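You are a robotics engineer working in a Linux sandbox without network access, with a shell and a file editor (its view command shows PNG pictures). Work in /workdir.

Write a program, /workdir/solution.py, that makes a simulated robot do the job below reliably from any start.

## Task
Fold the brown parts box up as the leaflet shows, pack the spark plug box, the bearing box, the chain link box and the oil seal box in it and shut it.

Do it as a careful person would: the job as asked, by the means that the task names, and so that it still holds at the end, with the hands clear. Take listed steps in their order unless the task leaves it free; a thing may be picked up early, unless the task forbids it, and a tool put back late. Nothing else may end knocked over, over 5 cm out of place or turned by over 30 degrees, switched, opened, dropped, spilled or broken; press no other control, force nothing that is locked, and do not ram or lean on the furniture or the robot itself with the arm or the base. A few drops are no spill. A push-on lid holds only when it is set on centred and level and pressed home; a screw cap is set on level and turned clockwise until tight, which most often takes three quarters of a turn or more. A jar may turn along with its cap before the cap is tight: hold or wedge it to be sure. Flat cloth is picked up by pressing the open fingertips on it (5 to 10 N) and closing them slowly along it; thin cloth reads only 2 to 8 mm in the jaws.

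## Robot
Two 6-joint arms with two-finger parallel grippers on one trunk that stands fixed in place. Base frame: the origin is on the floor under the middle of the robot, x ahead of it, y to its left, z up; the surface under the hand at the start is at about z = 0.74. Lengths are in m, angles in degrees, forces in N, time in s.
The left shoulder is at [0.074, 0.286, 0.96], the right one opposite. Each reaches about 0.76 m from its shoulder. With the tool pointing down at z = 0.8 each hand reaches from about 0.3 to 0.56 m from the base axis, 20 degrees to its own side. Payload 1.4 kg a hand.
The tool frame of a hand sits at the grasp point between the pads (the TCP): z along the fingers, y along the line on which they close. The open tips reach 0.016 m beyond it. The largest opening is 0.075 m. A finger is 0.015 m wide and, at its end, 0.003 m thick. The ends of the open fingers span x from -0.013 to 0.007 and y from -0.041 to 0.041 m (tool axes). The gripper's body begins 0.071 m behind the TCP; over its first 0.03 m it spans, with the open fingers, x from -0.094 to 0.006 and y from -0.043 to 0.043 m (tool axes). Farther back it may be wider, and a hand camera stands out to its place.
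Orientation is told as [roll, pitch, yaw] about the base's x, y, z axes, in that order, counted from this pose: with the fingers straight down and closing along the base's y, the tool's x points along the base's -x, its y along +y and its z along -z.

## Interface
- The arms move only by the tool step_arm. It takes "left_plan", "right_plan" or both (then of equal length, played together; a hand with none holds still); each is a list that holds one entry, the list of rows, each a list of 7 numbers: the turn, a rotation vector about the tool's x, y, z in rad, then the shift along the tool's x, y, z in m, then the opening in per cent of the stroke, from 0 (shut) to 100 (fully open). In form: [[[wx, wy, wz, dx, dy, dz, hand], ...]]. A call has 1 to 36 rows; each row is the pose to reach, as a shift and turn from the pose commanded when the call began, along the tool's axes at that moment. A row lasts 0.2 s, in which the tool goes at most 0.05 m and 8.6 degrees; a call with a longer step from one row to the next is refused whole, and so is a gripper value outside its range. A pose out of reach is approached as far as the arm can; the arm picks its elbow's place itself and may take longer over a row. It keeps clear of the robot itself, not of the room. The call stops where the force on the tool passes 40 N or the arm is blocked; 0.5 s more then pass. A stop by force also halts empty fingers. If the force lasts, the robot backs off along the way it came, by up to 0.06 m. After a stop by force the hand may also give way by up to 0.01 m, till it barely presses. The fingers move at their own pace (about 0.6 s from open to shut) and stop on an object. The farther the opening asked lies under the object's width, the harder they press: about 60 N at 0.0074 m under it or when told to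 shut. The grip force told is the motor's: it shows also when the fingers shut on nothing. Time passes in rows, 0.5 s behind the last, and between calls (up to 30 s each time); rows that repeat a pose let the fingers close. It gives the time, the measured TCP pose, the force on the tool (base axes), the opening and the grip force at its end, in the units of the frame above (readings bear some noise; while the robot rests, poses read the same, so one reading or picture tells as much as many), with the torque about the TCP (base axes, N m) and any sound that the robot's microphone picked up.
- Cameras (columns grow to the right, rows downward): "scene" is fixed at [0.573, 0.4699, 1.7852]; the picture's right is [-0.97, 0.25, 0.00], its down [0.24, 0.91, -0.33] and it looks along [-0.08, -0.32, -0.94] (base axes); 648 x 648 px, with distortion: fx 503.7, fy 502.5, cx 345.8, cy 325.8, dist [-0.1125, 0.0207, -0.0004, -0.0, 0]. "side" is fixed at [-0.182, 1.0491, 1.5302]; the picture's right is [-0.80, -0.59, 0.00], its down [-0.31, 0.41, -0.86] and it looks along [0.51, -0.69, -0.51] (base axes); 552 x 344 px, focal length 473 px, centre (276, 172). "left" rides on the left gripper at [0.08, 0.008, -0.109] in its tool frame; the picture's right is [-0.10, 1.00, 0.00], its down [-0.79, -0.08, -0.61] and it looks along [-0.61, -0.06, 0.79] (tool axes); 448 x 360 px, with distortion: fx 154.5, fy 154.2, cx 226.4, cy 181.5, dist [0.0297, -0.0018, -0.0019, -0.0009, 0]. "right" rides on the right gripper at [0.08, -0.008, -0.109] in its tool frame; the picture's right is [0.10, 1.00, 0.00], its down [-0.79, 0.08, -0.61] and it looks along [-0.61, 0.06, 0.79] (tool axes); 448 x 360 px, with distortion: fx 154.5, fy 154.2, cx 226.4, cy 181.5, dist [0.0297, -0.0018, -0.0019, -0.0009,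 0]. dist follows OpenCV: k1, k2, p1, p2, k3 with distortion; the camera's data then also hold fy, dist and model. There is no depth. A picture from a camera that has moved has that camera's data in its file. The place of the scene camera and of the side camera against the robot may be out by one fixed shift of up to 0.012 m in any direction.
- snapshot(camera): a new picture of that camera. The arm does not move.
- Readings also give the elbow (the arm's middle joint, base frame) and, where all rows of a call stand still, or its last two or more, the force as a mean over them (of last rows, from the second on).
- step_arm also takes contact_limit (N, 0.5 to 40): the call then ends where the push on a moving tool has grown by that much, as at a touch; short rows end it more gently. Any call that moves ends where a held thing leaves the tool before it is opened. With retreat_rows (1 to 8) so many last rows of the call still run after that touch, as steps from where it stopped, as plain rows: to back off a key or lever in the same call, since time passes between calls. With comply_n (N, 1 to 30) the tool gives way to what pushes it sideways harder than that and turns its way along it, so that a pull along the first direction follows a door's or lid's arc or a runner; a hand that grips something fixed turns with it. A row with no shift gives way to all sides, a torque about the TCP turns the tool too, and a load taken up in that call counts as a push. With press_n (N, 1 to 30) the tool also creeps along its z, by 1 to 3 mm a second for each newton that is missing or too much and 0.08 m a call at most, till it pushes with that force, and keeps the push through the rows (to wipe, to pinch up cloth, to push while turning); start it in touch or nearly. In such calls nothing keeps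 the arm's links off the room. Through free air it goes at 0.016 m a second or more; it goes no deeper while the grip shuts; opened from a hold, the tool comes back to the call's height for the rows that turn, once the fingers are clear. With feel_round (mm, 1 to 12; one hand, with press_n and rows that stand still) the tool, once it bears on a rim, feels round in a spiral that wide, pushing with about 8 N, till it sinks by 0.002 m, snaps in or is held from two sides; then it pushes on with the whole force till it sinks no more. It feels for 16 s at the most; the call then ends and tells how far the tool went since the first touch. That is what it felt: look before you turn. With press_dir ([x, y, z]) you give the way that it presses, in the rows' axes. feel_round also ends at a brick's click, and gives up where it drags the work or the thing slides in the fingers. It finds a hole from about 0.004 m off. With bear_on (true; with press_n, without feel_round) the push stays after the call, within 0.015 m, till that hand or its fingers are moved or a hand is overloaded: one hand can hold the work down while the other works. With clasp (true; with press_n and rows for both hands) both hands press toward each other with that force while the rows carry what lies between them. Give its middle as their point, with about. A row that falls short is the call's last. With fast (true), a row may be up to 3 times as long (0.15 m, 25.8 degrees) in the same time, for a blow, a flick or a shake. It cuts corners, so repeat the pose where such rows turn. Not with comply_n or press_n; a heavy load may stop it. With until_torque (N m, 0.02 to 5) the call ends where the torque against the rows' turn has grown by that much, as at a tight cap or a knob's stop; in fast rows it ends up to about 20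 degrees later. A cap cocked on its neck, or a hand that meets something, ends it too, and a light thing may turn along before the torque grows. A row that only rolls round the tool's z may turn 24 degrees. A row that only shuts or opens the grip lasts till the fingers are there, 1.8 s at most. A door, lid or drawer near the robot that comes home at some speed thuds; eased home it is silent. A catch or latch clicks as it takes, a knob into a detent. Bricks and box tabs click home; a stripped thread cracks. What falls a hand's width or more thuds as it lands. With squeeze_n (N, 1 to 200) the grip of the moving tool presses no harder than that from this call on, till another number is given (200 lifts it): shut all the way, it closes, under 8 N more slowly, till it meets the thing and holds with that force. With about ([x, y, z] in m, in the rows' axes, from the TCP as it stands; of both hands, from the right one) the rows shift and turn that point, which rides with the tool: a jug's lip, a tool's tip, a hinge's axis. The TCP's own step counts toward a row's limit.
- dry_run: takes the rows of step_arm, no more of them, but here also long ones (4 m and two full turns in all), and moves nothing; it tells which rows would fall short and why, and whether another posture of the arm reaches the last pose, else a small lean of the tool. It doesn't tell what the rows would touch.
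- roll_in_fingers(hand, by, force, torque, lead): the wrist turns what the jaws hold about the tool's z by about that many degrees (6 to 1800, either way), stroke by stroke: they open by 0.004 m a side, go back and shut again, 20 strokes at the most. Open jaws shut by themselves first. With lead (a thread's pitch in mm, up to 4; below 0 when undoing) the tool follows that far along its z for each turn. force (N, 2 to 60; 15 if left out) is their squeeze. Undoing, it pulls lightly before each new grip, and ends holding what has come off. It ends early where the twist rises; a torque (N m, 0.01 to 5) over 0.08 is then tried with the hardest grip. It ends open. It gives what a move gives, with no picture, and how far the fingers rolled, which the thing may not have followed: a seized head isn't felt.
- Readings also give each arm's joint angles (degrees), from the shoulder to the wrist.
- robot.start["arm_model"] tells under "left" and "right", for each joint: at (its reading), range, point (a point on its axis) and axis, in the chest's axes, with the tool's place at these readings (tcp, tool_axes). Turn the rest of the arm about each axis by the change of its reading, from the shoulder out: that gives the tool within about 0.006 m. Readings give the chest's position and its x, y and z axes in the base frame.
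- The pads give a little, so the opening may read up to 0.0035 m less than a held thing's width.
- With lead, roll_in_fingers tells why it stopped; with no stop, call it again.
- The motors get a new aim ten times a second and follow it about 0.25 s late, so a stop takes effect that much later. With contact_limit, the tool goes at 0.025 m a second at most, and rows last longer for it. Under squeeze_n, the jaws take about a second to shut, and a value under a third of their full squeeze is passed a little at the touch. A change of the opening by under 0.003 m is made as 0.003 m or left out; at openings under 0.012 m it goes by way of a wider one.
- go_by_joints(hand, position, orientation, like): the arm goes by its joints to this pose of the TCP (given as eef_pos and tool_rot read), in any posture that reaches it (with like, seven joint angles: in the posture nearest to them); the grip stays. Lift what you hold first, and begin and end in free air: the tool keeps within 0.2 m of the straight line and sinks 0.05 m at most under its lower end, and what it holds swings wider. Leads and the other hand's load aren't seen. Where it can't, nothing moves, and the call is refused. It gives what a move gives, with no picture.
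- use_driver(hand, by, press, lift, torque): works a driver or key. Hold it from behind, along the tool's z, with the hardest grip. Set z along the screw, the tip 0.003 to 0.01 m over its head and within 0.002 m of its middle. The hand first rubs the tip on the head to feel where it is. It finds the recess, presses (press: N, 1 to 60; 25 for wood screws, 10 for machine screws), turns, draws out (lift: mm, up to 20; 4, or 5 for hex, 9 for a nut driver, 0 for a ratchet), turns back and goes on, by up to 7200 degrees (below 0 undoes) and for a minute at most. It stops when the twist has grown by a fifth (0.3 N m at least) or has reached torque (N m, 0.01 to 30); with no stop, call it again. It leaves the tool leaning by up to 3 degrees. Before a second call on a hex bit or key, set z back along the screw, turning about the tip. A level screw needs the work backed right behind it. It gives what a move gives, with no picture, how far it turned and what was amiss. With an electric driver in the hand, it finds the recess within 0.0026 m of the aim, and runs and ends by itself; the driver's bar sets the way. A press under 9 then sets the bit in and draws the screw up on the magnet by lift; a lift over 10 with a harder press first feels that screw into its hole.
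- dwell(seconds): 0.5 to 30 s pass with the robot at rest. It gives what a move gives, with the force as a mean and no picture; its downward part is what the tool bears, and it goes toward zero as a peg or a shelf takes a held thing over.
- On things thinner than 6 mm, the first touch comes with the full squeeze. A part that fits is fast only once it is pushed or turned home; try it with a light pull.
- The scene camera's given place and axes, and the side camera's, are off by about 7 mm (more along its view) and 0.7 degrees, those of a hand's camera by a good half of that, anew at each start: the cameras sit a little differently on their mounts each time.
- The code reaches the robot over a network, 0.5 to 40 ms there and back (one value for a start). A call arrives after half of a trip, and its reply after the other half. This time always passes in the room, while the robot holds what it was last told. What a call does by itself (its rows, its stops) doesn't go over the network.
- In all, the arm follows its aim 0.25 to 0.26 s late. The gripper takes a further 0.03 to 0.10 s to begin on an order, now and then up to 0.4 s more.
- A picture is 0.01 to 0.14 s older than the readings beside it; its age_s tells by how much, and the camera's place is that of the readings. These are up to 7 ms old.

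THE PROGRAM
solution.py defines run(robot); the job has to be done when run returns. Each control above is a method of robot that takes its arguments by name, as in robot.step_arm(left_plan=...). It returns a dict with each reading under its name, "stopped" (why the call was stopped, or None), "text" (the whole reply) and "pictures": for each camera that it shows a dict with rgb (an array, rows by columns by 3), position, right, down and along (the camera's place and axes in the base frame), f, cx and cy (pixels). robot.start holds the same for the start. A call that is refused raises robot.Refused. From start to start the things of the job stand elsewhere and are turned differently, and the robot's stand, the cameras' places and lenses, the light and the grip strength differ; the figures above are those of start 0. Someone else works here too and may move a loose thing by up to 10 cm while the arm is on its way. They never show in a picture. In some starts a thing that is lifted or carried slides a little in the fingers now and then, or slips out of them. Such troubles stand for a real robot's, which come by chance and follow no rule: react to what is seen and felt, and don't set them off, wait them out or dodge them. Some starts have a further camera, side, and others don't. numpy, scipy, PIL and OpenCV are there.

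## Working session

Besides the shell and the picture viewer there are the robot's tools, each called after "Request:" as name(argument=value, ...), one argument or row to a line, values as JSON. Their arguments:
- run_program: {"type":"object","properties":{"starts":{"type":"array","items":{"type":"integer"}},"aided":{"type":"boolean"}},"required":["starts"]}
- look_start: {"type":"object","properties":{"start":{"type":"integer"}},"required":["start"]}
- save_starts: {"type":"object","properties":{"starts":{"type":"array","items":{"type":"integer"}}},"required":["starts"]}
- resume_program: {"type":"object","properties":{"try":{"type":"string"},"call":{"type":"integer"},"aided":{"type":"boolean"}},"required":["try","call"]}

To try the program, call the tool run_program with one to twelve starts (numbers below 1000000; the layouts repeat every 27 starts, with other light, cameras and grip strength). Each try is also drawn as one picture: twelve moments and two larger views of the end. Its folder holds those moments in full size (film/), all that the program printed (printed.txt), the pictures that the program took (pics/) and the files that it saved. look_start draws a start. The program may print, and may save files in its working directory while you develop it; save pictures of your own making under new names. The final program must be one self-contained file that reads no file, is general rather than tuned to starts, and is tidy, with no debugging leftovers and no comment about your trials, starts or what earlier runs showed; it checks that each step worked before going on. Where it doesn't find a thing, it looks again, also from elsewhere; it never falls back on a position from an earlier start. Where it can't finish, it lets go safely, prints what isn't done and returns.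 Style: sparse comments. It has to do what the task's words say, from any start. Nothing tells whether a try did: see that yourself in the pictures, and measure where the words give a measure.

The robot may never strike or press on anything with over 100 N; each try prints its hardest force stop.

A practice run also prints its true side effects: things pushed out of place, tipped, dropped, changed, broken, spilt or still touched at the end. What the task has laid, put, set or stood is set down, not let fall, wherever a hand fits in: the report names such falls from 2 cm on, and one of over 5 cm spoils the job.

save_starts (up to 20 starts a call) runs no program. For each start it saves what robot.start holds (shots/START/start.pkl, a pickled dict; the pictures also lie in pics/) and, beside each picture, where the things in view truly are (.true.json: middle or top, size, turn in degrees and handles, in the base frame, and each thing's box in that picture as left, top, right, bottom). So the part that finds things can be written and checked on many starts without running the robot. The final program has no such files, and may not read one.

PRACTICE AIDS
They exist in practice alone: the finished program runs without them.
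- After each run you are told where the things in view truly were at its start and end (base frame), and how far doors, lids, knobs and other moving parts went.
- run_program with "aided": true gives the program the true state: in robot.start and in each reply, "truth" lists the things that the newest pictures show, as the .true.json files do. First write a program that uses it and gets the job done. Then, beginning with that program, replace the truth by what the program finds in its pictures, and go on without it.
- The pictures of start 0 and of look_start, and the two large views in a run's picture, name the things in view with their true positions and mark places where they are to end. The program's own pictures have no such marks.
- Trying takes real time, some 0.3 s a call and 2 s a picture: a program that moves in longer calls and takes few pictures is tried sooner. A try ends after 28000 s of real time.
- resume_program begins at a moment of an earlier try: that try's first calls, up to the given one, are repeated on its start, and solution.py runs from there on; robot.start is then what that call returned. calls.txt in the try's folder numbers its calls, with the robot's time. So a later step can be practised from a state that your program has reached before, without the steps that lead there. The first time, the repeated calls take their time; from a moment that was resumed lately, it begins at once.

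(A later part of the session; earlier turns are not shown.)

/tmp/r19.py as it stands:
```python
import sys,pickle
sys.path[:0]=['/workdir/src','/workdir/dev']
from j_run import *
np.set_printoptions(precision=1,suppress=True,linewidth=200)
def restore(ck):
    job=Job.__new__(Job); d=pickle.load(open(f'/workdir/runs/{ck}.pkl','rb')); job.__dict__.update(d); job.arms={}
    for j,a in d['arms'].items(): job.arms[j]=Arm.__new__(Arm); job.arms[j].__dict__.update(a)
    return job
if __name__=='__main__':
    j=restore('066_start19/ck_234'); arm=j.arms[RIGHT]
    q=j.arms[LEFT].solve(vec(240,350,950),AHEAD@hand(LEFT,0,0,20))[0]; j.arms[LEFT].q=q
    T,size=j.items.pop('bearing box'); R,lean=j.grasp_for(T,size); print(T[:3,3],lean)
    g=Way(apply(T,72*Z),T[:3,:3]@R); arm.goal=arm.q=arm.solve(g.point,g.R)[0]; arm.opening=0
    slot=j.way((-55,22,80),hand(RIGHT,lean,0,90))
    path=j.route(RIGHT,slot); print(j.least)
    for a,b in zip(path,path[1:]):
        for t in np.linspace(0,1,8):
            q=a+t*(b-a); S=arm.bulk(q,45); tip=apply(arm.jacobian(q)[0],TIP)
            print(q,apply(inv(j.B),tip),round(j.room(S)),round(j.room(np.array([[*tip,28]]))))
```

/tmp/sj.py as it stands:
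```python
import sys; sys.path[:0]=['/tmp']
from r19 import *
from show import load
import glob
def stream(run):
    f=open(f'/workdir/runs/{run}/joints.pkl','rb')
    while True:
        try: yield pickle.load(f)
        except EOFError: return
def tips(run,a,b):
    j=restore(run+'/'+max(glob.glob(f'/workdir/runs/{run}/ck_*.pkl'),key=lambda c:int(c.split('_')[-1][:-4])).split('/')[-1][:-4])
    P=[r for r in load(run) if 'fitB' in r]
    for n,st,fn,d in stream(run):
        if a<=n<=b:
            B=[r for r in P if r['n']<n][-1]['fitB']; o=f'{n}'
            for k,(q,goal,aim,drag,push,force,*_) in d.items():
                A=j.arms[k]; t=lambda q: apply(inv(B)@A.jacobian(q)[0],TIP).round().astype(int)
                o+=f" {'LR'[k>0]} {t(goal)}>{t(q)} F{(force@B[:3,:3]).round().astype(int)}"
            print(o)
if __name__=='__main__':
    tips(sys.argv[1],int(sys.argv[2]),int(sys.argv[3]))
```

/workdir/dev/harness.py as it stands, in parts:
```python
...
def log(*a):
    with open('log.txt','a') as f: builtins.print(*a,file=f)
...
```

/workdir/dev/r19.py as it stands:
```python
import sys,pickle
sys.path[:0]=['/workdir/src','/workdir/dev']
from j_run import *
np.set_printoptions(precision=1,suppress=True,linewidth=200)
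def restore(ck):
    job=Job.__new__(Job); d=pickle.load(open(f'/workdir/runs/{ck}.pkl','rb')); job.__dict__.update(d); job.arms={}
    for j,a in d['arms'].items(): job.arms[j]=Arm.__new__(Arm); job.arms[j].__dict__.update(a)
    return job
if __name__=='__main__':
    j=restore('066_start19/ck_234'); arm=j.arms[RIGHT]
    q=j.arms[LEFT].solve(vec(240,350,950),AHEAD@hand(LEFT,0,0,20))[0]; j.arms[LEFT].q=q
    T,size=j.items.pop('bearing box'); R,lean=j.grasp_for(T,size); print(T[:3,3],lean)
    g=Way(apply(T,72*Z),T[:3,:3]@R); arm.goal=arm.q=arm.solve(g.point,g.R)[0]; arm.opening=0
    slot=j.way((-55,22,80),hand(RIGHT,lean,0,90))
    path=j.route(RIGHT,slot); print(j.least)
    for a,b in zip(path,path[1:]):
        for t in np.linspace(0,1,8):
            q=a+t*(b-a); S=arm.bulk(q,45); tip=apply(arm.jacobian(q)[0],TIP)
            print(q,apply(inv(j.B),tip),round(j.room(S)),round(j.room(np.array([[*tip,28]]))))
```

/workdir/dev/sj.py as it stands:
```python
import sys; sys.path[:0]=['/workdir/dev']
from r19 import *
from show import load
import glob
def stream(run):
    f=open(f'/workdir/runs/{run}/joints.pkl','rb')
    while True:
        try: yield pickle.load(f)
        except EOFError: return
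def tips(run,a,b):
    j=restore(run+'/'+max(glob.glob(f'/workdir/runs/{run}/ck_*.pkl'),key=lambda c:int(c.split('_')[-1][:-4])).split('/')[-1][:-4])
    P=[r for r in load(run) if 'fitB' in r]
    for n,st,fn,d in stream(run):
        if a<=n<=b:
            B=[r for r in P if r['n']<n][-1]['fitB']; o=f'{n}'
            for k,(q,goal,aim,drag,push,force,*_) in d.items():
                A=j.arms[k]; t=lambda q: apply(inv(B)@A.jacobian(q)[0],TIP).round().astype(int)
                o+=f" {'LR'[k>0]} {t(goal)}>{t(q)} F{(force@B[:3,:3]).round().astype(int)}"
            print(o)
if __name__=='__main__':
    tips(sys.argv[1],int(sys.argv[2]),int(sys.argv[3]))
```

Request:
run_program(
  starts=[60,71,72,73,74,76,79,58],
  aided=true,
)

```text
start 60: the program ran to its end; ended at 772 s after 461 calls; force stops 1, the hardest at 40 N; side effects: none; picture: runs/086_start60/film.png
truly, at the start (base frame, m): brown parts box middle [0.481, 0.172, 0.741], turned -90.0 degrees; spark plug box middle [0.259, -0.231, 0.76], turned -13.0 degrees; brown parts box inside top [0.482, 0.172, 0.743], turned -90.0 degrees; bearing box middle [0.342, -0.249, 0.758], turned -13.0 degrees; chain link box middle [0.285, -0.118, 0.758], turned -13.0 degrees; oil seal box middle [0.368, -0.136, 0.757], turned -13.0 degrees; order board middle [0.316, -0.184, 0.744], turned -13.0 degrees; brown parts box right front ear middle [0.383, 0.051, 0.741], turned to -0.0 degrees (shut 90.0, open 0.0); brown parts box inner wall middle [0.326, 0.173, 0.741], turned to -0.0 degrees (shut 90.0, open 0.0); brown parts box wall top middle [0.355, 0.173, 0.741], turned to -0.0 degrees (shut 90.0, open 0.0); brown parts box front wall middle [0.383, 0.173, 0.741], turned to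 -0.0 degrees (shut 90.0, open 0.0); brown parts box right side middle [0.48, 0.05, 0.741], turned to 0.0 degrees (shut 90.0, open 0.0); brown parts box left front ear middle [0.384, 0.295, 0.741], turned to -0.0 degrees (shut 90.0, open 0.0); brown parts box right back ear middle [0.577, 0.05, 0.741], turned to 0.0 degrees (shut 90.0, open 0.0); brown parts box left side middle [0.481, 0.294, 0.741], turned to 0.0 degrees (shut 90.0, open 0.0); brown parts box back wall middle [0.578, 0.172, 0.741], turned to -0.0 degrees (shut 90.0, open 0.0)
truly, at the end (base frame, m): brown parts box middle [0.36, 0.064, 0.741], turned -76.0 degrees; spark plug box middle [0.319, 0.09, 0.754], turned 14.0 degrees; brown parts box inside top [0.361, 0.064, 0.743], turned -76.0 degrees; bearing box middle [0.365, 0.116, 0.752], turned 14.0 degrees; chain link box middle [0.401, 0.066, 0.752], turned 17.0 degrees; oil seal box middle [0.352, 0.013, 0.751], turned 14.0 degrees; brown parts box left side middle [0.337, 0.158, 0.767], turned to 90.2 degrees (shut 90.0, open 0.0); brown parts box left lid wing middle [0.342, 0.153, 0.773], turned to 93.9 degrees (shut 90.0, open 0.0); order board middle [0.316, -0.184, 0.744], turned -13.0 degrees; brown parts box left front ear middle [0.277, 0.113, 0.767], turned to 89.6 degrees (shut 90.0, open 0.0); brown parts box left back ear middle [0.41, 0.146, 0.767], turned to 89.5 degrees (shut 90.0, open 0.0); brown parts box wall top middle [0.293, 0.048, 0.793], turned to 87.1 degrees (shut 90.0, open 0.0); brown parts box lid middle [0.366, 0.066, 0.792], turned to 93.0 degrees (shut 90.0, open 0.0); brown parts box lid flap middle [0.301, 0.05, 0.77], turned to 86.7 degrees (shut 90.0, open 0.0); brown parts box inner wall middle [0.297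, 0.049, 0.768], turned to 92.0 degrees (shut 90.0, open 0.0); brown parts box front wall middle [0.29, 0.047, 0.767], turned to 89.4 degrees (shut 90.0, open 0.0)
truly, parts that move: brown parts box right front ear turns from 90 (shut) to 0 (open) degrees: -0 at the start, -76.1 to 157.7 on the way, 89.6 at the end; brown parts box inner wall turns from 90 (shut) to 0 (open) degrees: -0 at the start, -0 to 108.8 on the way, 92 at the end; brown parts box wall top turns from 90 (shut) to 0 (open) degrees: -0 at the start, -0 to 97.8 on the way, 87.1 at the end; brown parts box front wall turns from 90 (shut) to 0 (open) degrees: -0 at the start, -0 to 90.6 on the way, 89.4 at the end; brown parts box right side turns from 90 (shut) to 0 (open) degrees: 0 at the start, 0 to 160.4 on the way, 91.5 at the end; brown parts box left front ear turns from 90 (shut) to 0 (open) degrees: -0 at the start, -77.2 to 155.2 on the way, 89.6 at the end; brown parts box right back ear turns from 90 (shut) to 0 (open) degrees: 0 at the start, -76.1 to 159 on the way, 89.5 at the end; brown parts box left side turns from 90 (shut) to 0 (open) degrees: 0 at the start, 0 to 160.7 on the way, 90.2 at the end
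raise the back wall: the arm stopped: stopped in row 5 (left hand): the force on the tool passed its limit at 40 N (the readings are from after the stop); the commanded pose is now the measured one

start 71: the program ran to its end; ended at 822 s after 453 calls; force stops 0; side effects: none; picture: runs/086_start71/film.png
truly, at the start (base frame, m): brown parts box middle [0.405, 0.166, 0.741], turned -83.0 degrees; spark plug box middle [0.407, -0.184, 0.76], turned -62.0 degrees; brown parts box inside top [0.407, 0.166, 0.743], turned -83.0 degrees; bearing box middle [0.447, -0.259, 0.758], turned -62.0 degrees; chain link box middle [0.509, -0.129, 0.758], turned -62.0 degrees; oil seal box middle [0.549, -0.204, 0.757], turned -62.0 degrees; order board middle [0.479, -0.196, 0.744], turned -62.0 degrees; brown parts box inner wall middle [0.252, 0.146, 0.741], turned to -0.0 degrees (shut 90.0, open 0.0); brown parts box wall top middle [0.28, 0.15, 0.741], turned to -0.0 degrees (shut 90.0, open 0.0); brown parts box right front ear middle [0.324, 0.033, 0.741], turned to -0.0 degrees (shut 90.0, open 0.0); brown parts box front wall middle [0.309, 0.154, 0.741], turned to -0.0 degrees (shut 90.0, open 0.0); brown parts box right side middle [0.421, 0.045, 0.741], turned to 0.0 degrees (shut 90.0, open 0.0); brown parts box left front ear middle [0.293, 0.275, 0.741], turned to -0.0 degrees (shut 90.0, open 0.0); brown parts box left side middle [0.389, 0.287, 0.741], turned to 0.0 degrees (shut 90.0, open 0.0); brown parts box right back ear middle [0.517, 0.058, 0.741], turned to 0.0 degrees (shut 90.0, open 0.0); brown parts box back wall middle [0.502, 0.179, 0.741], turned to -0.0 degrees (shut 90.0, open 0.0)
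truly, at the end (base frame, m): brown parts box middle [0.332, 0.063, 0.741], turned -81.0 degrees; spark plug box middle [0.299, 0.085, 0.754], turned 9.0 degrees; brown parts box inside top [0.334, 0.063, 0.743], turned -81.0 degrees; bearing box middle [0.345, 0.114, 0.752], turned 99.0 degrees; chain link box middle [0.377, 0.053, 0.752], turned 10.0 degrees; oil seal box middle [0.323, 0.008, 0.751], turned 9.0 degrees; brown parts box left side middle [0.317, 0.158, 0.767], turned to 90.2 degrees (shut 90.0, open 0.0); brown parts box left lid wing middle [0.323, 0.153, 0.77], turned to 94.5 degrees (shut 90.0, open 0.0); brown parts box left front ear middle [0.254, 0.118, 0.767], turned to 89.6 degrees (shut 90.0, open 0.0); brown parts box left back ear middle [0.389, 0.14, 0.767], turned to 89.7 degrees (shut 90.0, open 0.0); brown parts box wall top middle [0.264, 0.052, 0.793], turned to 90.4 degrees (shut 90.0, open 0.0); brown parts box lid middle [0.339, 0.064, 0.789], turned to 95.1 degrees (shut 90.0, open 0.0); order board middle [0.479, -0.196, 0.744], turned -62.0 degrees; brown parts box inner wall middle [0.268, 0.052, 0.767], turned to 88.8 degrees (shut 90.0, open 0.0); brown parts box front wall middle [0.261, 0.051, 0.767], turned to 89.4 degrees (shut 90.0, open 0.0); brown parts box lid flap middle [0.273, 0.053, 0.765], turned to 84.6 degrees (shut 90.0, open 0.0)
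truly, parts that move: brown parts box inner wall turns from 90 (shut) to 0 (open) degrees: -0 at the start, -0 to 110.1 on the way, 88.8 at the end; brown parts box wall top turns from 90 (shut) to 0 (open) degrees: -0 at the start, -0 to 98 on the way, 90.4 at the end; brown parts box right front ear turns from 90 (shut) to 0 (open) degrees: -0 at the start, -74.2 to 160.1 on the way, 89.6 at the end; brown parts box front wall turns from 90 (shut) to 0 (open) degrees: -0 at the start, -0 to 90.6 on the way, 89.4 at the end; brown parts box right side turns from 90 (shut) to 0 (open) degrees: 0 at the start, 0 to 159.8 on the way, 91.5 at the end; brown parts box left front ear turns from 90 (shut) to 0 (open) degrees: -0 at the start, -78.9 to 156.3 on the way, 89.6 at the end; brown parts box left side turns from 90 (shut) to 0 (open) degrees: 0 at the start, 0 to 161.4 on the way, 90.2 at the end; brown parts box right back ear turns from 90 (shut) to 0 (open) degrees: 0 at the start, -74.2 to 157.5 on the way, 90 at the end
shut the lid: the arm stopped: stopped in row 3 (left hand): the arm was blocked; the commanded pose is now the measured one

start 72: the program ran to its end; ended at 781 s after 508 calls; force stops 0; side effects: none; picture: runs/086_start72/film.png
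truly, at the start (base frame, m): brown parts box middle [0.52, 0.133, 0.741], turned 4.0 degrees; spark plug box middle [0.479, -0.33, 0.76], turned -18.0 degrees; brown parts box inside top [0.52, 0.135, 0.743], turned 4.0 degrees; bearing box middle [0.56, -0.356, 0.758], turned -18.0 degrees; chain link box middle [0.514, -0.22, 0.758], turned -18.0 degrees; oil seal box middle [0.595, -0.246, 0.757], turned -18.0 degrees; brown parts box left front ear middle [0.406, 0.027, 0.741], turned to -0.0 degrees (shut 90.0, open 0.0); brown parts box left side middle [0.398, 0.124, 0.741], turned to 0.0 degrees (shut 90.0, open 0.0); brown parts box left back ear middle [0.391, 0.221, 0.741], turned to 0.0 degrees (shut 90.0, open 0.0); brown parts box front wall middle [0.528, 0.036, 0.741], turned to -0.0 degrees (shut 90.0, open 0.0); brown parts box wall top middle [0.53, 0.008, 0.741], turned to -0.0 degrees (shut 90.0, open 0.0); brown parts box inner wall middle [0.532, -0.021, 0.741], turned to -0.0 degrees (shut 90.0, open 0.0); brown parts box left lid wing middle [0.395, 0.317, 0.741], turned to 0.0 degrees (shut 90.0, open 0.0); brown parts box back wall middle [0.513, 0.23, 0.741], turned to -0.0 degrees (shut 90.0, open 0.0); brown parts box lid middle [0.506, 0.322, 0.741], turned to 0.0 degrees (shut 90.0, open 0.0); brown parts box right front ear middle [0.649, 0.045, 0.741], turned to -0.0 degrees (shut 90.0, open 0.0)
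truly, at the end (base frame, m): brown parts box middle [0.361, -0.04, 0.741], turned -90.0 degrees; spark plug box middle [0.329, -0.014, 0.754], turned 1.0 degrees; brown parts box inside top [0.362, -0.04, 0.743], turned -90.0 degrees; bearing box middle [0.383, 0.011, 0.752], turned 90.0 degrees; chain link box middle [0.404, -0.048, 0.752], turned 0.0 degrees; oil seal box middle [0.345, -0.091, 0.751], turned 0.0 degrees; brown parts box right side middle [0.361, -0.136, 0.767], turned to 90.0 degrees (shut 90.0, open 0.0); brown parts box right front ear middle [0.292, -0.107, 0.767], turned to 89.6 degrees (shut 90.0, open 0.0); brown parts box wall top middle [0.292, -0.04, 0.793], turned to 86.2 degrees (shut 90.0, open 0.0); brown parts box right back ear middle [0.429, -0.107, 0.767], turned to 89.4 degrees (shut 90.0, open 0.0); brown parts box left side middle [0.36, 0.057, 0.767], turned to 89.8 degrees (shut 90.0, open 0.0); order board middle [0.537, -0.293, 0.744], turned -17.0 degrees; brown parts box front wall middle [0.289, -0.04, 0.767], turned to 89.4 degrees (shut 90.0, open 0.0); brown parts box inner wall middle [0.296, -0.04, 0.768], turned to 93.0 degrees (shut 90.0, open 0.0); brown parts box left front ear middle [0.292, 0.028, 0.767], turned to 89.6 degrees (shut 90.0, open 0.0); brown parts box left back ear middle [0.429, 0.029, 0.767], turned to 89.4 degrees (shut 90.0, open 0.0)
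truly, parts that move: brown parts box left front ear turns from 90 (shut) to 0 (open) degrees: -0 at the start, -78.5 to 157.7 on the way, 89.6 at the end; brown parts box left side turns from 90 (shut) to 0 (open) degrees: 0 at the start, 0 to 161.1 on the way, 89.8 at the end; brown parts box left back ear turns from 90 (shut) to 0 (open) degrees: 0 at the start, -78.5 to 157.7 on the way, 89.4 at the end; brown parts box front wall turns from 90 (shut) to 0 (open) degrees: -0 at the start, -0 to 90.6 on the way, 89.4 at the end; brown parts box wall top turns from 90 (shut) to 0 (open) degrees: -0 at the start, -0 to 98.2 on the way, 86.2 at the end; brown parts box inner wall turns from 90 (shut) to 0 (open) degrees: -0 at the start, -0 to 109.4 on the way, 93 at the end; brown parts box left lid wing turns from 90 (shut) to 0 (open) degrees: 0 at the start, 0 to 4.1 on the way, 1.4 at the end; brown parts box back wall turns from 90 (shut) to 0 (open) degrees: -0 at the start, -1.2 to 88.2 on the way, 8.9 at the end
pack the spark plug box: the small box has slipped out
pack the spark plug box: the small box has slipped out
fold the lid's flap: the lid stays on the table

start 73: the program ran to its end; ended at 789 s after 461 calls; force stops 0; side effects: none; picture: runs/086_start73/film.png
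truly, at the start (base frame, m): brown parts box middle [0.424, 0.046, 0.741], turned -104.0 degrees; spark plug box middle [0.445, -0.265, 0.76], turned -101.0 degrees; brown parts box inside top [0.426, 0.045, 0.743], turned -104.0 degrees; bearing box middle [0.43, -0.349, 0.758], turned -101.0 degrees; chain link box middle [0.559, -0.286, 0.758], turned -101.0 degrees; oil seal box middle [0.544, -0.37, 0.757], turned -101.0 degrees; brown parts box inner wall middle [0.274, 0.083, 0.741], turned to -0.0 degrees (shut 90.0, open 0.0); brown parts box wall top middle [0.302, 0.076, 0.741], turned to -0.0 degrees (shut 90.0, open 0.0); brown parts box front wall middle [0.33, 0.069, 0.741], turned to -0.0 degrees (shut 90.0, open 0.0); brown parts box right front ear middle [0.3, -0.049, 0.741], turned to -0.0 degrees (shut 90.0, open 0.0); brown parts box right side middle [0.395, -0.073, 0.741], turned to 0.0 degrees (shut 90.0, open 0.0); brown parts box left front ear middle [0.359, 0.188, 0.741], turned to -0.0 degrees (shut 90.0, open 0.0); brown parts box left side middle [0.454, 0.164, 0.741], turned to 0.0 degrees (shut 90.0, open 0.0); brown parts box back wall middle [0.519, 0.022, 0.741], turned to -0.0 degrees (shut 90.0, open 0.0); brown parts box right back ear middle [0.489, -0.096, 0.741], turned to 0.0 degrees (shut 90.0, open 0.0); order board middle [0.494, -0.32, 0.744], turned -101.0 degrees
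truly, at the end (base frame, m): brown parts box middle [0.37, -0.003, 0.741], turned -91.0 degrees; spark plug box middle [0.339, 0.029, 0.754], turned -1.0 degrees; brown parts box inside top [0.372, -0.003, 0.743], turned -91.0 degrees; bearing box middle [0.398, 0.035, 0.752], turned -3.0 degrees; chain link box middle [0.414, -0.019, 0.752], turned -1.0 degrees; oil seal box middle [0.349, -0.048, 0.751], turned -1.0 degrees; brown parts box left side middle [0.372, 0.094, 0.767], turned to 90.1 degrees (shut 90.0, open 0.0); brown parts box left front ear middle [0.303, 0.066, 0.767], turned to 89.6 degrees (shut 90.0, open 0.0); brown parts box left lid wing middle [0.377, 0.088, 0.771], turned to 94.3 degrees (shut 90.0, open 0.0); order board middle [0.494, -0.32, 0.744], turned -101.0 degrees; brown parts box right side middle [0.369, -0.098, 0.767], turned to 91.5 degrees (shut 90.0, open 0.0); brown parts box right front ear middle [0.301, -0.068, 0.766], turned to 89.6 degrees (shut 90.0, open 0.0); brown parts box right lid wing middle [0.374, -0.093, 0.771], turned to 94.7 degrees (shut 90.0, open 0.0); brown parts box wall top middle [0.302, -0.002, 0.792], turned to 91.5 degrees (shut 90.0, open 0.0); brown parts box left back ear middle [0.44, 0.064, 0.767], turned to 89.5 degrees (shut 90.0, open 0.0); brown parts box front wall middle [0.299, -0.001, 0.767], turned to 89.4 degrees (shut 90.0, open 0.0)
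truly, parts that move: brown parts box inner wall turns from 90 (shut) to 0 (open) degrees: -0 at the start, -0 to 109.5 on the way, 87.7 at the end; brown parts box wall top turns from 90 (shut) to 0 (open) degrees: -0 at the start, -0 to 97.9 on the way, 91.5 at the end; brown parts box front wall turns from 90 (shut) to 0 (open) degrees: -0 at the start, -0 to 90.6 on the way, 89.4 at the end; brown parts box right front ear turns from 90 (shut) to 0 (open) degrees: -0 at the start, -78.9 to 149.3 on the way, 89.6 at the end; brown parts box right side turns from 90 (shut) to 0 (open) degrees: 0 at the start, 0 to 161.5 on the way, 91.5 at the end; brown parts box left front ear turns from 90 (shut) to 0 (open) degrees: -0 at the start, -78.4 to 156.2 on the way, 89.6 at the end; brown parts box left side turns from 90 (shut) to 0 (open) degrees: 0 at the start, 0 to 161.1 on the way, 90.1 at the end; brown parts box back wall turns from 90 (shut) to 0 (open) degrees: -0 at the start, -1.1 to 90.5 on the way, 87.7 at the end
pack the bearing box: the box has moved

start 74: the program ran to its end; ended at 778 s after 468 calls; force stops 1, the hardest at 40 N; side effects: none; picture: runs/086_start74/film.png
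truly, at the start (base frame, m): brown parts box middle [0.475, 0.203, 0.741], turned -5.0 degrees; spark plug box middle [0.504, -0.107, 0.76], turned 160.0 degrees; brown parts box inside top [0.475, 0.205, 0.743], turned -5.0 degrees; bearing box middle [0.424, -0.078, 0.758], turned 160.0 degrees; chain link box middle [0.465, -0.216, 0.758], turned 160.0 degrees; oil seal box middle [0.385, -0.187, 0.757], turned 160.0 degrees; brown parts box left front ear middle [0.345, 0.116, 0.741], turned to -0.0 degrees (shut 90.0, open 0.0); brown parts box left side middle [0.353, 0.213, 0.741], turned to 0.0 degrees (shut 90.0, open 0.0); brown parts box front wall middle [0.467, 0.106, 0.741], turned to -0.0 degrees (shut 90.0, open 0.0); brown parts box wall top middle [0.464, 0.077, 0.741], turned to -0.0 degrees (shut 90.0, open 0.0); brown parts box inner wall middle [0.462, 0.049, 0.741], turned to -0.0 degrees (shut 90.0, open 0.0); brown parts box left back ear middle [0.361, 0.31, 0.741], turned to 0.0 degrees (shut 90.0, open 0.0); brown parts box back wall middle [0.483, 0.3, 0.741], turned to -0.0 degrees (shut 90.0, open 0.0); brown parts box right front ear middle [0.588, 0.096, 0.741], turned to -0.0 degrees (shut 90.0, open 0.0); brown parts box left lid wing middle [0.38, 0.404, 0.741], turned to 0.0 degrees (shut 90.0, open 0.0); brown parts box right side middle [0.597, 0.193, 0.741], turned to 0.0 degrees (shut 90.0, open 0.0)
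truly, at the end (base frame, m): brown parts box middle [0.322, 0.103, 0.741], turned -86.0 degrees; spark plug box middle [0.288, 0.132, 0.754], turned -176.0 degrees; brown parts box inside top [0.323, 0.103, 0.743], turned -86.0 degrees; bearing box middle [0.343, 0.149, 0.752], turned -175.0 degrees; chain link box middle [0.364, 0.092, 0.752], turned -175.0 degrees; oil seal box middle [0.308, 0.05, 0.751], turned -175.0 degrees; brown parts box left side middle [0.314, 0.199, 0.767], turned to 90.3 degrees (shut 90.0, open 0.0); brown parts box left front ear middle [0.248, 0.164, 0.767], turned to 89.6 degrees (shut 90.0, open 0.0); brown parts box left back ear middle [0.384, 0.175, 0.767], turned to 90.6 degrees (shut 90.0, open 0.0); brown parts box wall top middle [0.253, 0.097, 0.793], turned to 88.1 degrees (shut 90.0, open 0.0); brown parts box inner wall middle [0.257, 0.098, 0.768], turned to 91.1 degrees (shut 90.0, open 0.0); brown parts box front wall middle [0.25, 0.097, 0.767], turned to 89.4 degrees (shut 90.0, open 0.0); brown parts box left lid wing middle [0.505, 0.228, 0.748], turned to 1.4 degrees (shut 90.0, open 0.0); order board middle [0.442, -0.146, 0.744], turned 160.0 degrees; brown parts box back wall middle [0.419, 0.11, 0.743], turned to 4.2 degrees (shut 90.0, open 0.0); brown parts box right front ear middle [0.259, 0.03, 0.767], turned to 89.6 degrees (shut 90.0, open 0.0)
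truly, parts that move: brown parts box left front ear turns from 90 (shut) to 0 (open) degrees: -0 at the start, -78.9 to 157.4 on the way, 89.6 at the end; brown parts box left side turns from 90 (shut) to 0 (open) degrees: 0 at the start, 0 to 161.4 on the way, 90.3 at the end; brown parts box front wall turns from 90 (shut) to 0 (open) degrees: -0 at the start, -0.1 to 90.6 on the way, 89.4 at the end; brown parts box wall top turns from 90 (shut) to 0 (open) degrees: -0 at the start, -0 to 98.1 on the way, 88.1 at the end; brown parts box inner wall turns from 90 (shut) to 0 (open) degrees: -0 at the start, -0 to 108.8 on the way, 91.1 at the end; brown parts box left back ear turns from 90 (shut) to 0 (open) degrees: 0 at the start, -78.9 to 160.1 on the way, 90.6 at the end; brown parts box back wall turns from 90 (shut) to 0 (open) degrees: -0 at the start, -1.1 to 89.9 on the way, 4.2 at the end; brown parts box right front ear turns from 90 (shut) to 0 (open) degrees: -0 at the start, -75.9 to 158.6 on the way, 89.6 at the end
fold the lid's flap: the arm stopped: stopped in row 3 (right hand): the force on the tool passed its limit at 40 N (the readings are from after the stop); the commanded pose is now the measured one
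fold the lid's flap: the box isn't seen
fold the lid's flap: the box isn't seen
fold the lid's flap: the box isn't seen

start 76: the program ran to its end; ended at 796 s after 457 calls; force stops 0; side effects: none; picture: runs/086_start76/film.png
truly, at the start (base frame, m): brown parts box middle [0.407, 0.189, 0.741], turned -120.0 degrees; spark plug box middle [0.459, -0.219, 0.76], turned 32.0 degrees; brown parts box inside top [0.408, 0.188, 0.743], turned -120.0 degrees; bearing box middle [0.531, -0.174, 0.758], turned 32.0 degrees; chain link box middle [0.398, -0.12, 0.758], turned 32.0 degrees; oil seal box middle [0.47, -0.076, 0.757], turned 32.0 degrees; brown parts box right side middle [0.346, 0.082, 0.741], turned to 0.0 degrees (shut 90.0, open 0.0); brown parts box right front ear middle [0.262, 0.131, 0.741], turned to -0.0 degrees (shut 90.0, open 0.0); brown parts box front wall middle [0.322, 0.237, 0.741], turned to -0.0 degrees (shut 90.0, open 0.0); brown parts box right back ear middle [0.43, 0.035, 0.741], turned to 0.0 degrees (shut 90.0, open 0.0); brown parts box wall top middle [0.297, 0.251, 0.741], turned to -0.0 degrees (shut 90.0, open 0.0); brown parts box inner wall middle [0.273, 0.265, 0.741], turned to -0.0 degrees (shut 90.0, open 0.0); brown parts box back wall middle [0.491, 0.14, 0.741], turned to -0.0 degrees (shut 90.0, open 0.0); order board middle [0.467, -0.146, 0.744], turned 32.0 degrees; brown parts box right lid wing middle [0.518, -0.004, 0.741], turned to 0.0 degrees (shut 90.0, open 0.0); brown parts box left side middle [0.468, 0.295, 0.741], turned to 0.0 degrees (shut 90.0, open 0.0)
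truly, at the end (base frame, m): brown parts box middle [0.353, 0.111, 0.741], turned -88.0 degrees; spark plug box middle [0.322, 0.142, 0.754], turned -178.0 degrees; brown parts box inside top [0.355, 0.111, 0.743], turned -88.0 degrees; bearing box middle [0.377, 0.163, 0.752], turned 93.0 degrees; chain link box middle [0.398, 0.1, 0.752], turned -179.0 degrees; oil seal box middle [0.338, 0.063, 0.751], turned 2.0 degrees; brown parts box left lid wing middle [0.353, 0.201, 0.779], turned to 94.5 degrees (shut 90.0, open 0.0); brown parts box left front ear middle [0.283, 0.175, 0.766], turned to 89.6 degrees (shut 90.0, open 0.0); brown parts box left side middle [0.35, 0.206, 0.767], turned to 91.5 degrees (shut 90.0, open 0.0); brown parts box wall top middle [0.284, 0.109, 0.793], turned to 85.5 degrees (shut 90.0, open 0.0); brown parts box lid flap middle [0.293, 0.109, 0.782], turned to 90.5 degrees (shut 90.0, open 0.0); brown parts box front wall middle [0.281, 0.109, 0.767], turned to 89.5 degrees (shut 90.0, open 0.0); brown parts box inner wall middle [0.288, 0.109, 0.768], turned to 93.7 degrees (shut 90.0, open 0.0); brown parts box lid middle [0.361, 0.111, 0.798], turned to 88.2 degrees (shut 90.0, open 0.0); brown parts box left back ear middle [0.419, 0.18, 0.766], turned to 89.5 degrees (shut 90.0, open 0.0); brown parts box back wall middle [0.426, 0.113, 0.767], turned to 87.2 degrees (shut 90.0, open 0.0)
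truly, parts that move: brown parts box right side turns from 90 (shut) to 0 (open) degrees: 0 at the start, 0 to 160.5 on the way, 91.5 at the end; brown parts box right front ear turns from 90 (shut) to 0 (open) degrees: -0 at the start, -76.6 to 156.4 on the way, 89.6 at the end; brown parts box front wall turns from 90 (shut) to 0 (open) degrees: -0 at the start, -0 to 90.5 on the way, 89.5 at the end; brown parts box right back ear turns from 90 (shut) to 0 (open) degrees: 0 at the start, -76.6 to 158 on the way, 89.5 at the end; brown parts box wall top turns from 90 (shut) to 0 (open) degrees: -0 at the start, -0 to 97.9 on the way, 85.5 at the end; brown parts box inner wall turns from 90 (shut) to 0 (open) degrees: -0 at the start, -0 to 110.2 on the way, 93.7 at the end; brown parts box back wall turns from 90 (shut) to 0 (open) degrees: -0 at the start, -1.1 to 90.5 on the way, 87.2 at the end; brown parts box right lid wing turns from 90 (shut) to 0 (open) degrees: 0 at the start, 0 to 172 on the way, 92.7 at the end

start 79: the program ran to its end; ended at 745 s after 448 calls; force stops 0; side effects: none; picture: runs/086_start79/film.png
truly, at the start (base frame, m): brown parts box middle [0.439, 0.12, 0.741], turned -65.0 degrees; spark plug box middle [0.32, -0.149, 0.76], turned -72.0 degrees; brown parts box inside top [0.44, 0.121, 0.743], turned -65.0 degrees; bearing box middle [0.347, -0.23, 0.758], turned -72.0 degrees; chain link box middle [0.43, -0.113, 0.758], turned -72.0 degrees; oil seal box middle [0.457, -0.193, 0.757], turned -72.0 degrees; order board middle [0.389, -0.174, 0.744], turned -72.0 degrees; brown parts box wall top middle [0.324, 0.066, 0.741], turned to -0.0 degrees (shut 90.0, open 0.0); brown parts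 box front wall middle [0.351, 0.079, 0.741], turned to -0.0 degrees (shut 90.0, open 0.0); brown parts box inner wall middle [0.299, 0.054, 0.741], turned to -0.0 degrees (shut 90.0, open 0.0); brown parts box left front ear middle [0.299, 0.189, 0.741], turned to -0.0 degrees (shut 90.0, open 0.0); brown parts box right front ear middle [0.402, -0.032, 0.741], turned to -0.0 degrees (shut 90.0, open 0.0); brown parts box left side middle [0.387, 0.231, 0.741], turned to 0.0 degrees (shut 90.0, open 0.0); brown parts box right side middle [0.49, 0.009, 0.741], turned to 0.0 degrees (shut 90.0, open 0.0); brown parts box back wall middle [0.527, 0.161, 0.741], turned to -0.0 degrees (shut 90.0, open 0.0); brown parts box left back ear middle [0.475, 0.271, 0.741], turned to 0.0 degrees (shut 90.0, open 0.0)
truly, at the end (base frame, m): brown parts box middle [0.352, 0.046, 0.741], turned -85.0 degrees; spark plug box middle [0.319, 0.075, 0.754], turned 5.0 degrees; brown parts box inside top [0.354, 0.046, 0.743], turned -85.0 degrees; bearing box middle [0.368, 0.104, 0.752], turned 5.0 degrees; chain link box middle [0.393, 0.04, 0.752], turned 5.0 degrees; brown parts box left side middle [0.343, 0.142, 0.767], turned to 89.9 degrees (shut 90.0, open 0.0); brown parts box left lid wing middle [0.348, 0.137, 0.772], turned to 94.6 degrees (shut 90.0, open 0.0); order board middle [0.389, -0.173, 0.744], turned -72.0 degrees; brown parts box left front ear middle [0.278, 0.107, 0.767], turned to 89.6 degrees (shut 90.0, open 0.0); brown parts box left back ear middle [0.413, 0.12, 0.767], turned to 90.1 degrees (shut 90.0, open 0.0); brown parts box wall top middle [0.284, 0.04, 0.793], turned to 90.1 degrees (shut 90.0, open 0.0); brown parts box right side middle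 [0.361, -0.049, 0.767], turned to 91.5 degrees (shut 90.0, open 0.0); brown parts box lid flap middle [0.292, 0.041, 0.77], turned to 86.6 degrees (shut 90.0, open 0.0); brown parts box lid middle [0.359, 0.047, 0.792], turned to 93.1 degrees (shut 90.0, open 0.0); brown parts box front wall middle [0.28, 0.039, 0.767], turned to 89.4 degrees (shut 90.0, open 0.0); brown parts box right front ear middle [0.29, -0.026, 0.766], turned to 89.6 degrees (shut 90.0, open 0.0)
truly, parts that move: brown parts box wall top turns from 90 (shut) to 0 (open) degrees: -0 at the start, -0 to 98 on the way, 90.1 at the end; brown parts box front wall turns from 90 (shut) to 0 (open) degrees: -0 at the start, -0 to 90.6 on the way, 89.4 at the end; brown parts box inner wall turns from 90 (shut) to 0 (open) degrees: -0 at the start, -0 to 108.8 on the way, 89.1 at the end; brown parts box left front ear turns from 90 (shut) to 0 (open) degrees: -0 at the start, -78.9 to 157.1 on the way, 89.6 at the end; brown parts box right front ear turns from 90 (shut) to 0 (open) degrees: -0 at the start, -74.7 to 156.7 on the way, 89.6 at the end; brown parts box left side turns from 90 (shut) to 0 (open) degrees: 0 at the start, 0 to 161.6 on the way, 89.9 at the end; brown parts box right side turns from 90 (shut) to 0 (open) degrees: 0 at the start, 0 to 160 on the way, 91.5 at the end; brown parts box back wall turns from 90 (shut) to 0 (open) degrees: -0 at the start, -1.1 to 90.5 on the way, 87.6 at the end

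start 58: the program ran to its end; ended at 968 s after 521 calls; force stops 0; side effects: none; picture: runs/086_start58/film.png
truly, at the start (base frame, m): brown parts box middle [0.429, 0.095, 0.741], turned -72.0 degrees; spark plug box middle [0.447, -0.147, 0.76], turned -132.0 degrees; brown parts box inside top [0.431, 0.096, 0.743], turned -72.0 degrees; bearing box middle [0.389, -0.21, 0.758], turned -132.0 degrees; chain link box middle [0.532, -0.225, 0.758], turned -132.0 degrees; oil seal box middle [0.475, -0.288, 0.757], turned -132.0 degrees; order board middle [0.459, -0.219, 0.744], turned -132.0 degrees; brown parts box inner wall middle [0.282, 0.048, 0.741], turned to -0.0 degrees (shut 90.0, open 0.0); brown parts box wall top middle [0.309, 0.057, 0.741], turned to -0.0 degrees (shut 90.0, open 0.0); brown parts box front wall middle [0.336, 0.066, 0.741], turned to -0.0 degrees (shut 90.0, open 0.0); brown parts box right front ear middle [0.373, -0.051, 0.741], turned to -0.0 degrees (shut 90.0, open 0.0); brown parts box left front ear middle [0.299, 0.182, 0.741], turned to -0.0 degrees (shut 90.0, open 0.0); brown parts box right side middle [0.466, -0.021, 0.741], turned to 0.0 degrees (shut 90.0, open 0.0); brown parts box left side middle [0.392, 0.212, 0.741], turned to 0.0 degrees (shut 90.0, open 0.0); brown parts box back wall middle [0.522, 0.125, 0.741], turned to -0.0 degrees (shut 90.0, open 0.0); brown parts box right back ear middle [0.558, 0.008, 0.741], turned to 0.0 degrees (shut 90.0, open 0.0)
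truly, at the end (base frame, m): brown parts box middle [0.333, 0.035, 0.741], turned -91.0 degrees; spark plug box middle [0.302, 0.072, 0.754], turned 0.0 degrees; brown parts box inside top [0.335, 0.035, 0.743], turned -91.0 degrees; bearing box middle [0.353, 0.087, 0.752], turned -90.0 degrees; chain link box middle [0.374, 0.028, 0.752], turned -1.0 degrees; oil seal box middle [0.316, -0.011, 0.751], turned -1.0 degrees; brown parts box left side middle [0.336, 0.132, 0.767], turned to 89.9 degrees (shut 90.0, open 0.0); brown parts box left front ear middle [0.267, 0.104, 0.767], turned to 89.6 degrees (shut 90.0, open 0.0); order board middle [0.46, -0.219, 0.744], turned -132.0 degrees; brown parts box wall top middle [0.265, 0.037, 0.793], turned to 84.1 degrees (shut 90.0, open 0.0); brown parts box left back ear middle [0.403, 0.101, 0.767], turned to 90.9 degrees (shut 90.0, open 0.0); brown parts box right side middle [0.331, -0.061, 0.767], turned to 91.5 degrees (shut 90.0, open 0.0); brown parts box front wall middle [0.262, 0.037, 0.767], turned to 89.5 degrees (shut 90.0, open 0.0); brown parts box inner wall middle [0.269, 0.037, 0.768], turned to 95.1 degrees (shut 90.0, open 0.0); brown parts box right front ear middle [0.263, -0.03, 0.766], turned to 89.6 degrees (shut 90.0, open 0.0); brown parts box right back ear middle [0.4, -0.034, 0.766], turned to 88.7 degrees (shut 90.0, open 0.0)
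truly, parts that move: brown parts box inner wall turns from 90 (shut) to 0 (open) degrees: -0 at the start, -0 to 109.6 on the way, 95.1 at the end; brown parts box wall top turns from 90 (shut) to 0 (open) degrees: -0 at the start, -0 to 98.1 on the way, 84.1 at the end; brown parts box front wall turns from 90 (shut) to 0 (open) degrees: -0 at the start, -0 to 90.6 on the way, 89.5 at the end; brown parts box right front ear turns from 90 (shut) to 0 (open) degrees: -0 at the start, -75.6 to 151.5 on the way, 89.6 at the end; brown parts box left front ear turns from 90 (shut) to 0 (open) degrees: -0 at the start, -78.9 to 158.2 on the way, 89.6 at the end; brown parts box right side turns from 90 (shut) to 0 (open) degrees: 0 at the start, 0 to 160.2 on the way, 91.5 at the end; brown parts box left side turns from 90 (shut) to 0 (open) degrees: 0 at the start, 0 to 161.5 on the way, 89.9 at the end; brown parts box back wall turns from 90 (shut) to 0 (open) degrees: -0 at the start, -21.3 to 89.3 on the way, -0 at the end
pack the bearing box: the small box has slipped out
shut the lid: the wings haven't gone in
shut the lid: the wings haven't gone in
shut the lid: the lid stays on the table
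shut the lid: the lid stays on the table
```

```bash
cd /workdir && cat > dev/gl <<'E'
#!/bin/bash
for d in /workdir/runs/$1*; do echo == $(basename $d); grep '!!\|#\|near\|lean\|gap\|short\|END\|Error' $d/log.txt | grep -v 'click' | sed 's/(the readings.*one//' | cut -c1-170; grep inspect $d/log.txt | tail -1 | cut -c1-160; done
E
chmod +x dev/gl; dev/gl 086
```

```text
== 086_start58
   # 265 ['stopped in row 3 (right hand): the held thing left the tool; the commanded pose is now the measured one'] [array([3., 0., 1.]), array([ 0., -0., -1.])]
!! pack the bearing box: the small box has slipped out
!! shut the lid: the wings haven't gone in
   lean off 442 right 19
   lean off 443 right 15
   # 454 ['the left forearm leant on something, up to 8 N'] [array([ 7., -1., -1.]), array([-2., -4., 21.])]
!! shut the lid: the wings haven't gone in
   lean off 482 right 15
   lean off 483 right 11
!! shut the lid: the lid stays on the table
!! shut the lid: the lid stays on the table
END 521 t=968 undone ['shut the lid']
 519 inspect box(340,34,-92) err(1,7,-0.7) back=3/-0 lid=-5 flap=56 Lbe=90/91 Lw=95 Rbe=89/89 Rw=101 m 87 76 74 [ 1 -1  0] [-3  2  3]
== 086_start60
   lean off 253 left 12
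   # 254 ['stopped in row 5 (left hand): the force on the tool passed its limit at 40 N '] [array([ 9., -0., -1.]), array([-2., -0.,  6.])]
!! raise the back wall: the arm stopped: stopped in row 5 (left hand): the force on the tool passed its limit at 40 N 
   lean off 277 left 12
   lean off 280 left 13
END 461 t=772 undone []
 459 inspect box(350,71,-75) err(-9,-8,0.8) back=86/88 lid=96/93 flap=68/87 Lbe=90/90 Lw=101/94 Rbe=90/90 Rw=94/92 m 40 19 26 [0 0 1] [1 1 3]
== 086_start71
   near things 2 call 393
   # 393 ['the left forearm leant on something, up to 17 N', 'stopped in row 3 (left hand): the arm was blocked; the commanded pose is now the measured one'] [array([-10.
!! shut the lid: the arm stopped: stopped in row 3 (left hand): the arm was blocked; the commanded pose is now the measured one
END 453 t=822 undone []
 451 inspect box(330,58,-81) err(5,-3,-0.1) back=87/88 lid=95/95 flap=55/85 Lbe=88/90 Lw=98/94 Rbe=87/90 Rw=95/94 m 53 38 33 [ 0 -1 -1] [ 1  1 -1]
== 086_start72
   lean off 24 right 9
   # 348 ['heard: thud', 'stopped in row 11 (right hand): the held thing left the tool; the commanded pose is now the measured one'] [array([ 0., -1.,  0.]), array([0., 1
!! pack the spark plug box: the small box has slipped out
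   # 368 ['stopped in row 3 (right hand): the held thing left the tool; the commanded pose is now the measured one'] [array([ 0., -0.,  0.]), array([1., 2., 0.])]
!! pack the spark plug box: the small box has slipped out
   lean off 477 left 9
!! fold the lid's flap: the lid stays on the table
END 508 t=781 undone ["fold the lid's flap"]
 506 inspect box(353,-35,-89) err(-5,-8,0.6) back=6/9 flap=18 Lbe=90/89 Rbe=90/89 m 78 52 51 [ 0 -3  0] [0 4 3]
== 086_start73
!! pack the bearing box: the box has moved
END 461 t=789 undone []
 459 inspect box(380,-3,-91) err(-0,10,0.3) back=87/88 lid=95/94 flap=68/85 Lbe=90/90 Lw=96/94 Rbe=90/90 Rw=100/95 m 69 33 43 [ 0 -1  1] [-4  2  5]
== 086_start74
   # 394 ['stopped in row 3 (right hand): the force on the tool passed its limit at 40 N '] [array([5., 2., 0.]), array([2., 2., 3.])]
!! fold the lid's flap: the arm stopped: stopped in row 3 (right hand): the force on the tool passed its limit at 40 N 
!! fold the lid's flap: the box isn't seen
!! fold the lid's flap: the box isn't seen
!! fold the lid's flap: the box isn't seen
END 468 t=778 undone ["fold the lid's flap"]
 466 inspect box(322,102,-86) err(1,0,0.1) back=36/4 flap=14 Lbe=90/91 Rbe=90/90 m 23 33 33 [-1  1  1] [0 2 0]
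== 086_start76
END 457 t=796 undone []
 455 inspect box(355,108,-89) err(3,2,-0.9) back=87/87 lid=88/88 flap=77/90 Lbe=90/90 Lw=95/94 Rbe=90/90 Rw=97/93 m 52 34 37 [ 2 -1 -1] [ 1  2 -1]
== 086_start79
END 448 t=745 undone []
 446 inspect box(358,38,-85) err(9,5,-0.2) back=87/88 lid=91/93 flap=81/87 Lbe=91/90 Lw=97/95 Rbe=89/90 Rw=97/94 m 67 32 40 [0 2 1] [1 0 3]
```

```bash
cd /workdir && for s in 72 74; do echo == $s; sed -n '/PACK THE OIL/,$p' runs/086_start$s/log.txt | sed 's/ Lbe=[0-9/]*//; s/ Rbe=[0-9/]*//' | cut -c1-130 | head -42; done
```

```text
== 72
405 t=616 cpu=90 PACK THE OIL SEAL BOX
 413 stay box(379,3,-92) err(-3,-7,0.4) back=37/36 m 61 25 [2 4 0]
   item oil seal box [ 43. -20.   3.] -88 true [ 52. -16.   4.] 89
417 t=635 cpu=92 FOLD THE LID'S FLAP
   place [376.  -8. -82.] 3.0s
 421 stay box(379,5,-92) err(-5,-8,0.5) back=37/36 m 46 11 [ 3 -2  0]
 427 shift box(376,-7,-83) err(-5,-6,-0.1) back=37/36 m 43 15 [-1  0  0]
 431 stay box(376,-7,-83) err(-5,-6,0.2) back=37/36 m 61 -5 [0 0 0]
 441 crease box(372,-12,-81) err(-5,-6,0.5) back=2/3 flap=9/2 m 65 -5 [ 0  1 -1]
441 t=673 cpu=100 FOLD THE LID'S FLAP
 445 stay box(372,-12,-81) err(-5,-6,0.4) back=2/3 flap=9/2 m 78 -4 [ 0  1 -1]
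 449 hoist box(370,-16,-84) err(-5,-7,0.9) back=11/7 flap=53/2 m 63 -9 [-1  0 -1]
 453 stay box(370,-16,-84) err(-5,-7,0.8) back=10/7 flap=53/2 m 57 -8 [ 0 -1  0]
 463 crease box(365,-22,-82) err(-5,-6,0.6) back=3/3 flap=9/6 m 66 -4 [ 0  1 -1]
463 t=707 cpu=106 FOLD THE LID'S FLAP
 467 stay box(365,-22,-82) err(-5,-6,0.5) back=3/3 flap=9/6 m 78 -6 [ 0  0 -1]
 471 hoist box(362,-25,-86) err(-5,-7,0.8) back=8/6 flap=53/6 m 70 -11 [0 0 0]
 475 stay box(362,-25,-86) err(-5,-7,0.9) back=8/6 flap=52/6 m 58 -10 [-1 -1 -1]
   lean off 477 left 9
 485 crease box(357,-31,-85) err(-5,-7,0.5) back=2/3 flap=16/7 m 64 -7 [ 0  0 -1]
485 t=741 cpu=111 FOLD THE LID'S FLAP
 489 stay box(357,-31,-85) err(-5,-7,0.6) back=4/3 flap=16/7 m 77 -1 [-1  0 -1]
 493 hoist box(353,-35,-90) err(-5,-8,0.5) back=6/9 flap=53/7 m 62 -8 [ 0 -1  0]
!! fold the lid's flap: the lid stays on the table
 500 inspect box(353,-35,-89) err(-5,-8,0.5) back=6 flap=16 m 77
 506 inspect box(353,-35,-89) err(-5,-8,0.6) back=6/9 flap=18 m 78 52 51 [ 0 -3  0] [0 4 3]
END 508 t=781 undone ["fold the lid's flap"]
== 74
365 t=580 cpu=109 PACK THE OIL SEAL BOX
 373 stay box(355,116,-92) err(2,1,0.4) back=36/36 m 54 32 [ 3  4 -1]
   item oil seal box [ 40. -19.   3.] -89 true [ 51. -17.   4.] -89
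377 t=598 cpu=110 FOLD THE LID'S FLAP
   place [324.  96. -84.] 1.4s
 381 stay box(355,118,-92) err(-0,1,0.1) back=36/36 m 60 22 [0 1 1]
 387 shift box(321,99,-85) err(1,0,-0.6) back=36/36 m 52 3 [ 1  2 -1]
 391 stay box(322,98,-85) err(2,1,-0.5) back=37/36 m 35 6 [ 1  0 -1]
   # 394 ['stopped in row 3 (right hand): the force on the tool passed its limit at 40 N (the readings are from after the stop); t
!! fold the lid's flap: the arm stopped: stopped in row 3 (right hand): the force on the tool passed its limit at 40 N (the readin
 403 inspect box(322,102,-86) err(1,0,-0.0) back=37/4 flap=-6 m 23
 409 inspect box(323,102,-86) err(1,0,0.0) back=36/4 flap=14 m 24 21 -11 [1 1 0] [1 3 0]
409 t=655 cpu=122 FOLD THE LID'S FLAP
 413 stay box(323,102,-86) err(1,0,0.0) back=36/4 flap=14/6 m 5 -5 [-1  0  1]
!! fold the lid's flap: the box isn't seen
 422 inspect box(322,102,-86) err(1,0,-0.1) back=36/4 flap=17 m 22
 428 inspect box(323,102,-86) err(1,0,0.0) back=36/4 flap=17 m 21 31 41 [0 0 1] [-1  1  1]
428 t=695 cpu=129 FOLD THE LID'S FLAP
 432 stay box(323,102,-86) err(1,0,0.0) back=36/4 flap=17/6 m 5 -6 [0 0 0]
!! fold the lid's flap: the box isn't seen
 441 inspect box(322,102,-86) err(1,0,0.0) back=36/4 flap=17 m 23
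 447 inspect box(323,102,-86) err(1,0,0.2) back=36/4 flap=17 m 24 37 41 [-2  1  2] [-1  2  1]
447 t=735 cpu=136 FOLD THE LID'S FLAP
 451 stay box(323,102,-86) err(1,0,0.2) back=36/4 flap=17/6 m 5 -6 [0 0 0]
!! fold the lid's flap: the box isn't seen
 460 inspect box(322,102,-86) err(1,0,0.0) back=36/4 flap=17 m 22
 466 inspect box(322,102,-86) err(1,0,0.1) back=36/4 flap=14 m 23 33 33 [-1  1  1] [0 2 0]
END 468 t=778 undone ["fold the lid's flap"]
```

```bash
cd /workdir && grep calib runs/086_start72/log.txt | cut -c1-220; python dev/sj.py 086_start72 428 440; python dev/sj.py 086_start74 388 395; python dev/show.py 086_start72 428 463 ls 4
```

```text
 4 calibrate box(540,127,4) err(20,-7,-0.1) m 56
 19 calibrate box(540,127,4) err(20,-7,-0.1) m 57
  calib [ 0.1  0.1  0.1  2.  -0.5 -2.1] [7. 0. 1.] [-0.7 -0.8  2.1 -0.5 -1.6  2.1] [-0. -2.  3.] box(519,133,4) err(-1,-0,0.5) items 4
 83 calibrate box(449,23,-80) err(0,-3,0.0) m 57
 114 calibrate box(449,23,-80) err(0,-3,-0.0) m 57
  calib [ 0.2 -0.9  1.4  1.9  0.  -1.9] [ 4.  4. -1.] [ 0.6 -0.9  1.1 -0.  -1.1  3.1] [-2. -6. -2.] box(443,28,-80) err(-5,-9,0.4) items 4
428 L [-112  294   23]>[-113  290   22] F[-1 -8  3]
429 R [  0 122  98]>[  1 119  96] F[ 3 -8  1]
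432 L [-58 294   4]>[-61 293   7] F[-5  7  3] R [  0 143  70]>[  1 145  70] F[  2 -10   1]
433 R [  0 170   3]>[ -2 165   7] F[ 7 -4 29]
434 L [-58 288  27]>[-68 299  14] F[-3 -1 -9]
435 L [-58 265  40]>[-76 284  20] F[ -7   4 -10]
436 L [-58 256  41]>[-80 275  20] F[-12  -4  -6]
437 L [-58 250  41]>[-80 271  13] F[ -6  20 -11]
438 L [-98 297  46]>[-99 303  53] F[-1 -6  3]
439 R [  0 170  73]>[ -2 170  73] F[ 1  1 -4]
388 L [-112  294   23]>[-112  289   22] F[ 0 -1  2]
389 R [  0 124  97]>[ -1 125  94] F[ 5 -8  1]
392 L [-58 294   4]>[-58 295   6] F[0 5 1] R [  0 144  69]>[  0 145  69] F[  5 -10   1]
393 R [  0 170   3]>[ -1 166   3] F[ 7 -4 23]
394 L [-58 288  27]>[-57 293   5] F[-1  5  0]
395 R [ 17 155  88]>[ 19 154  83] F[ 0 -2 -3]
12
```

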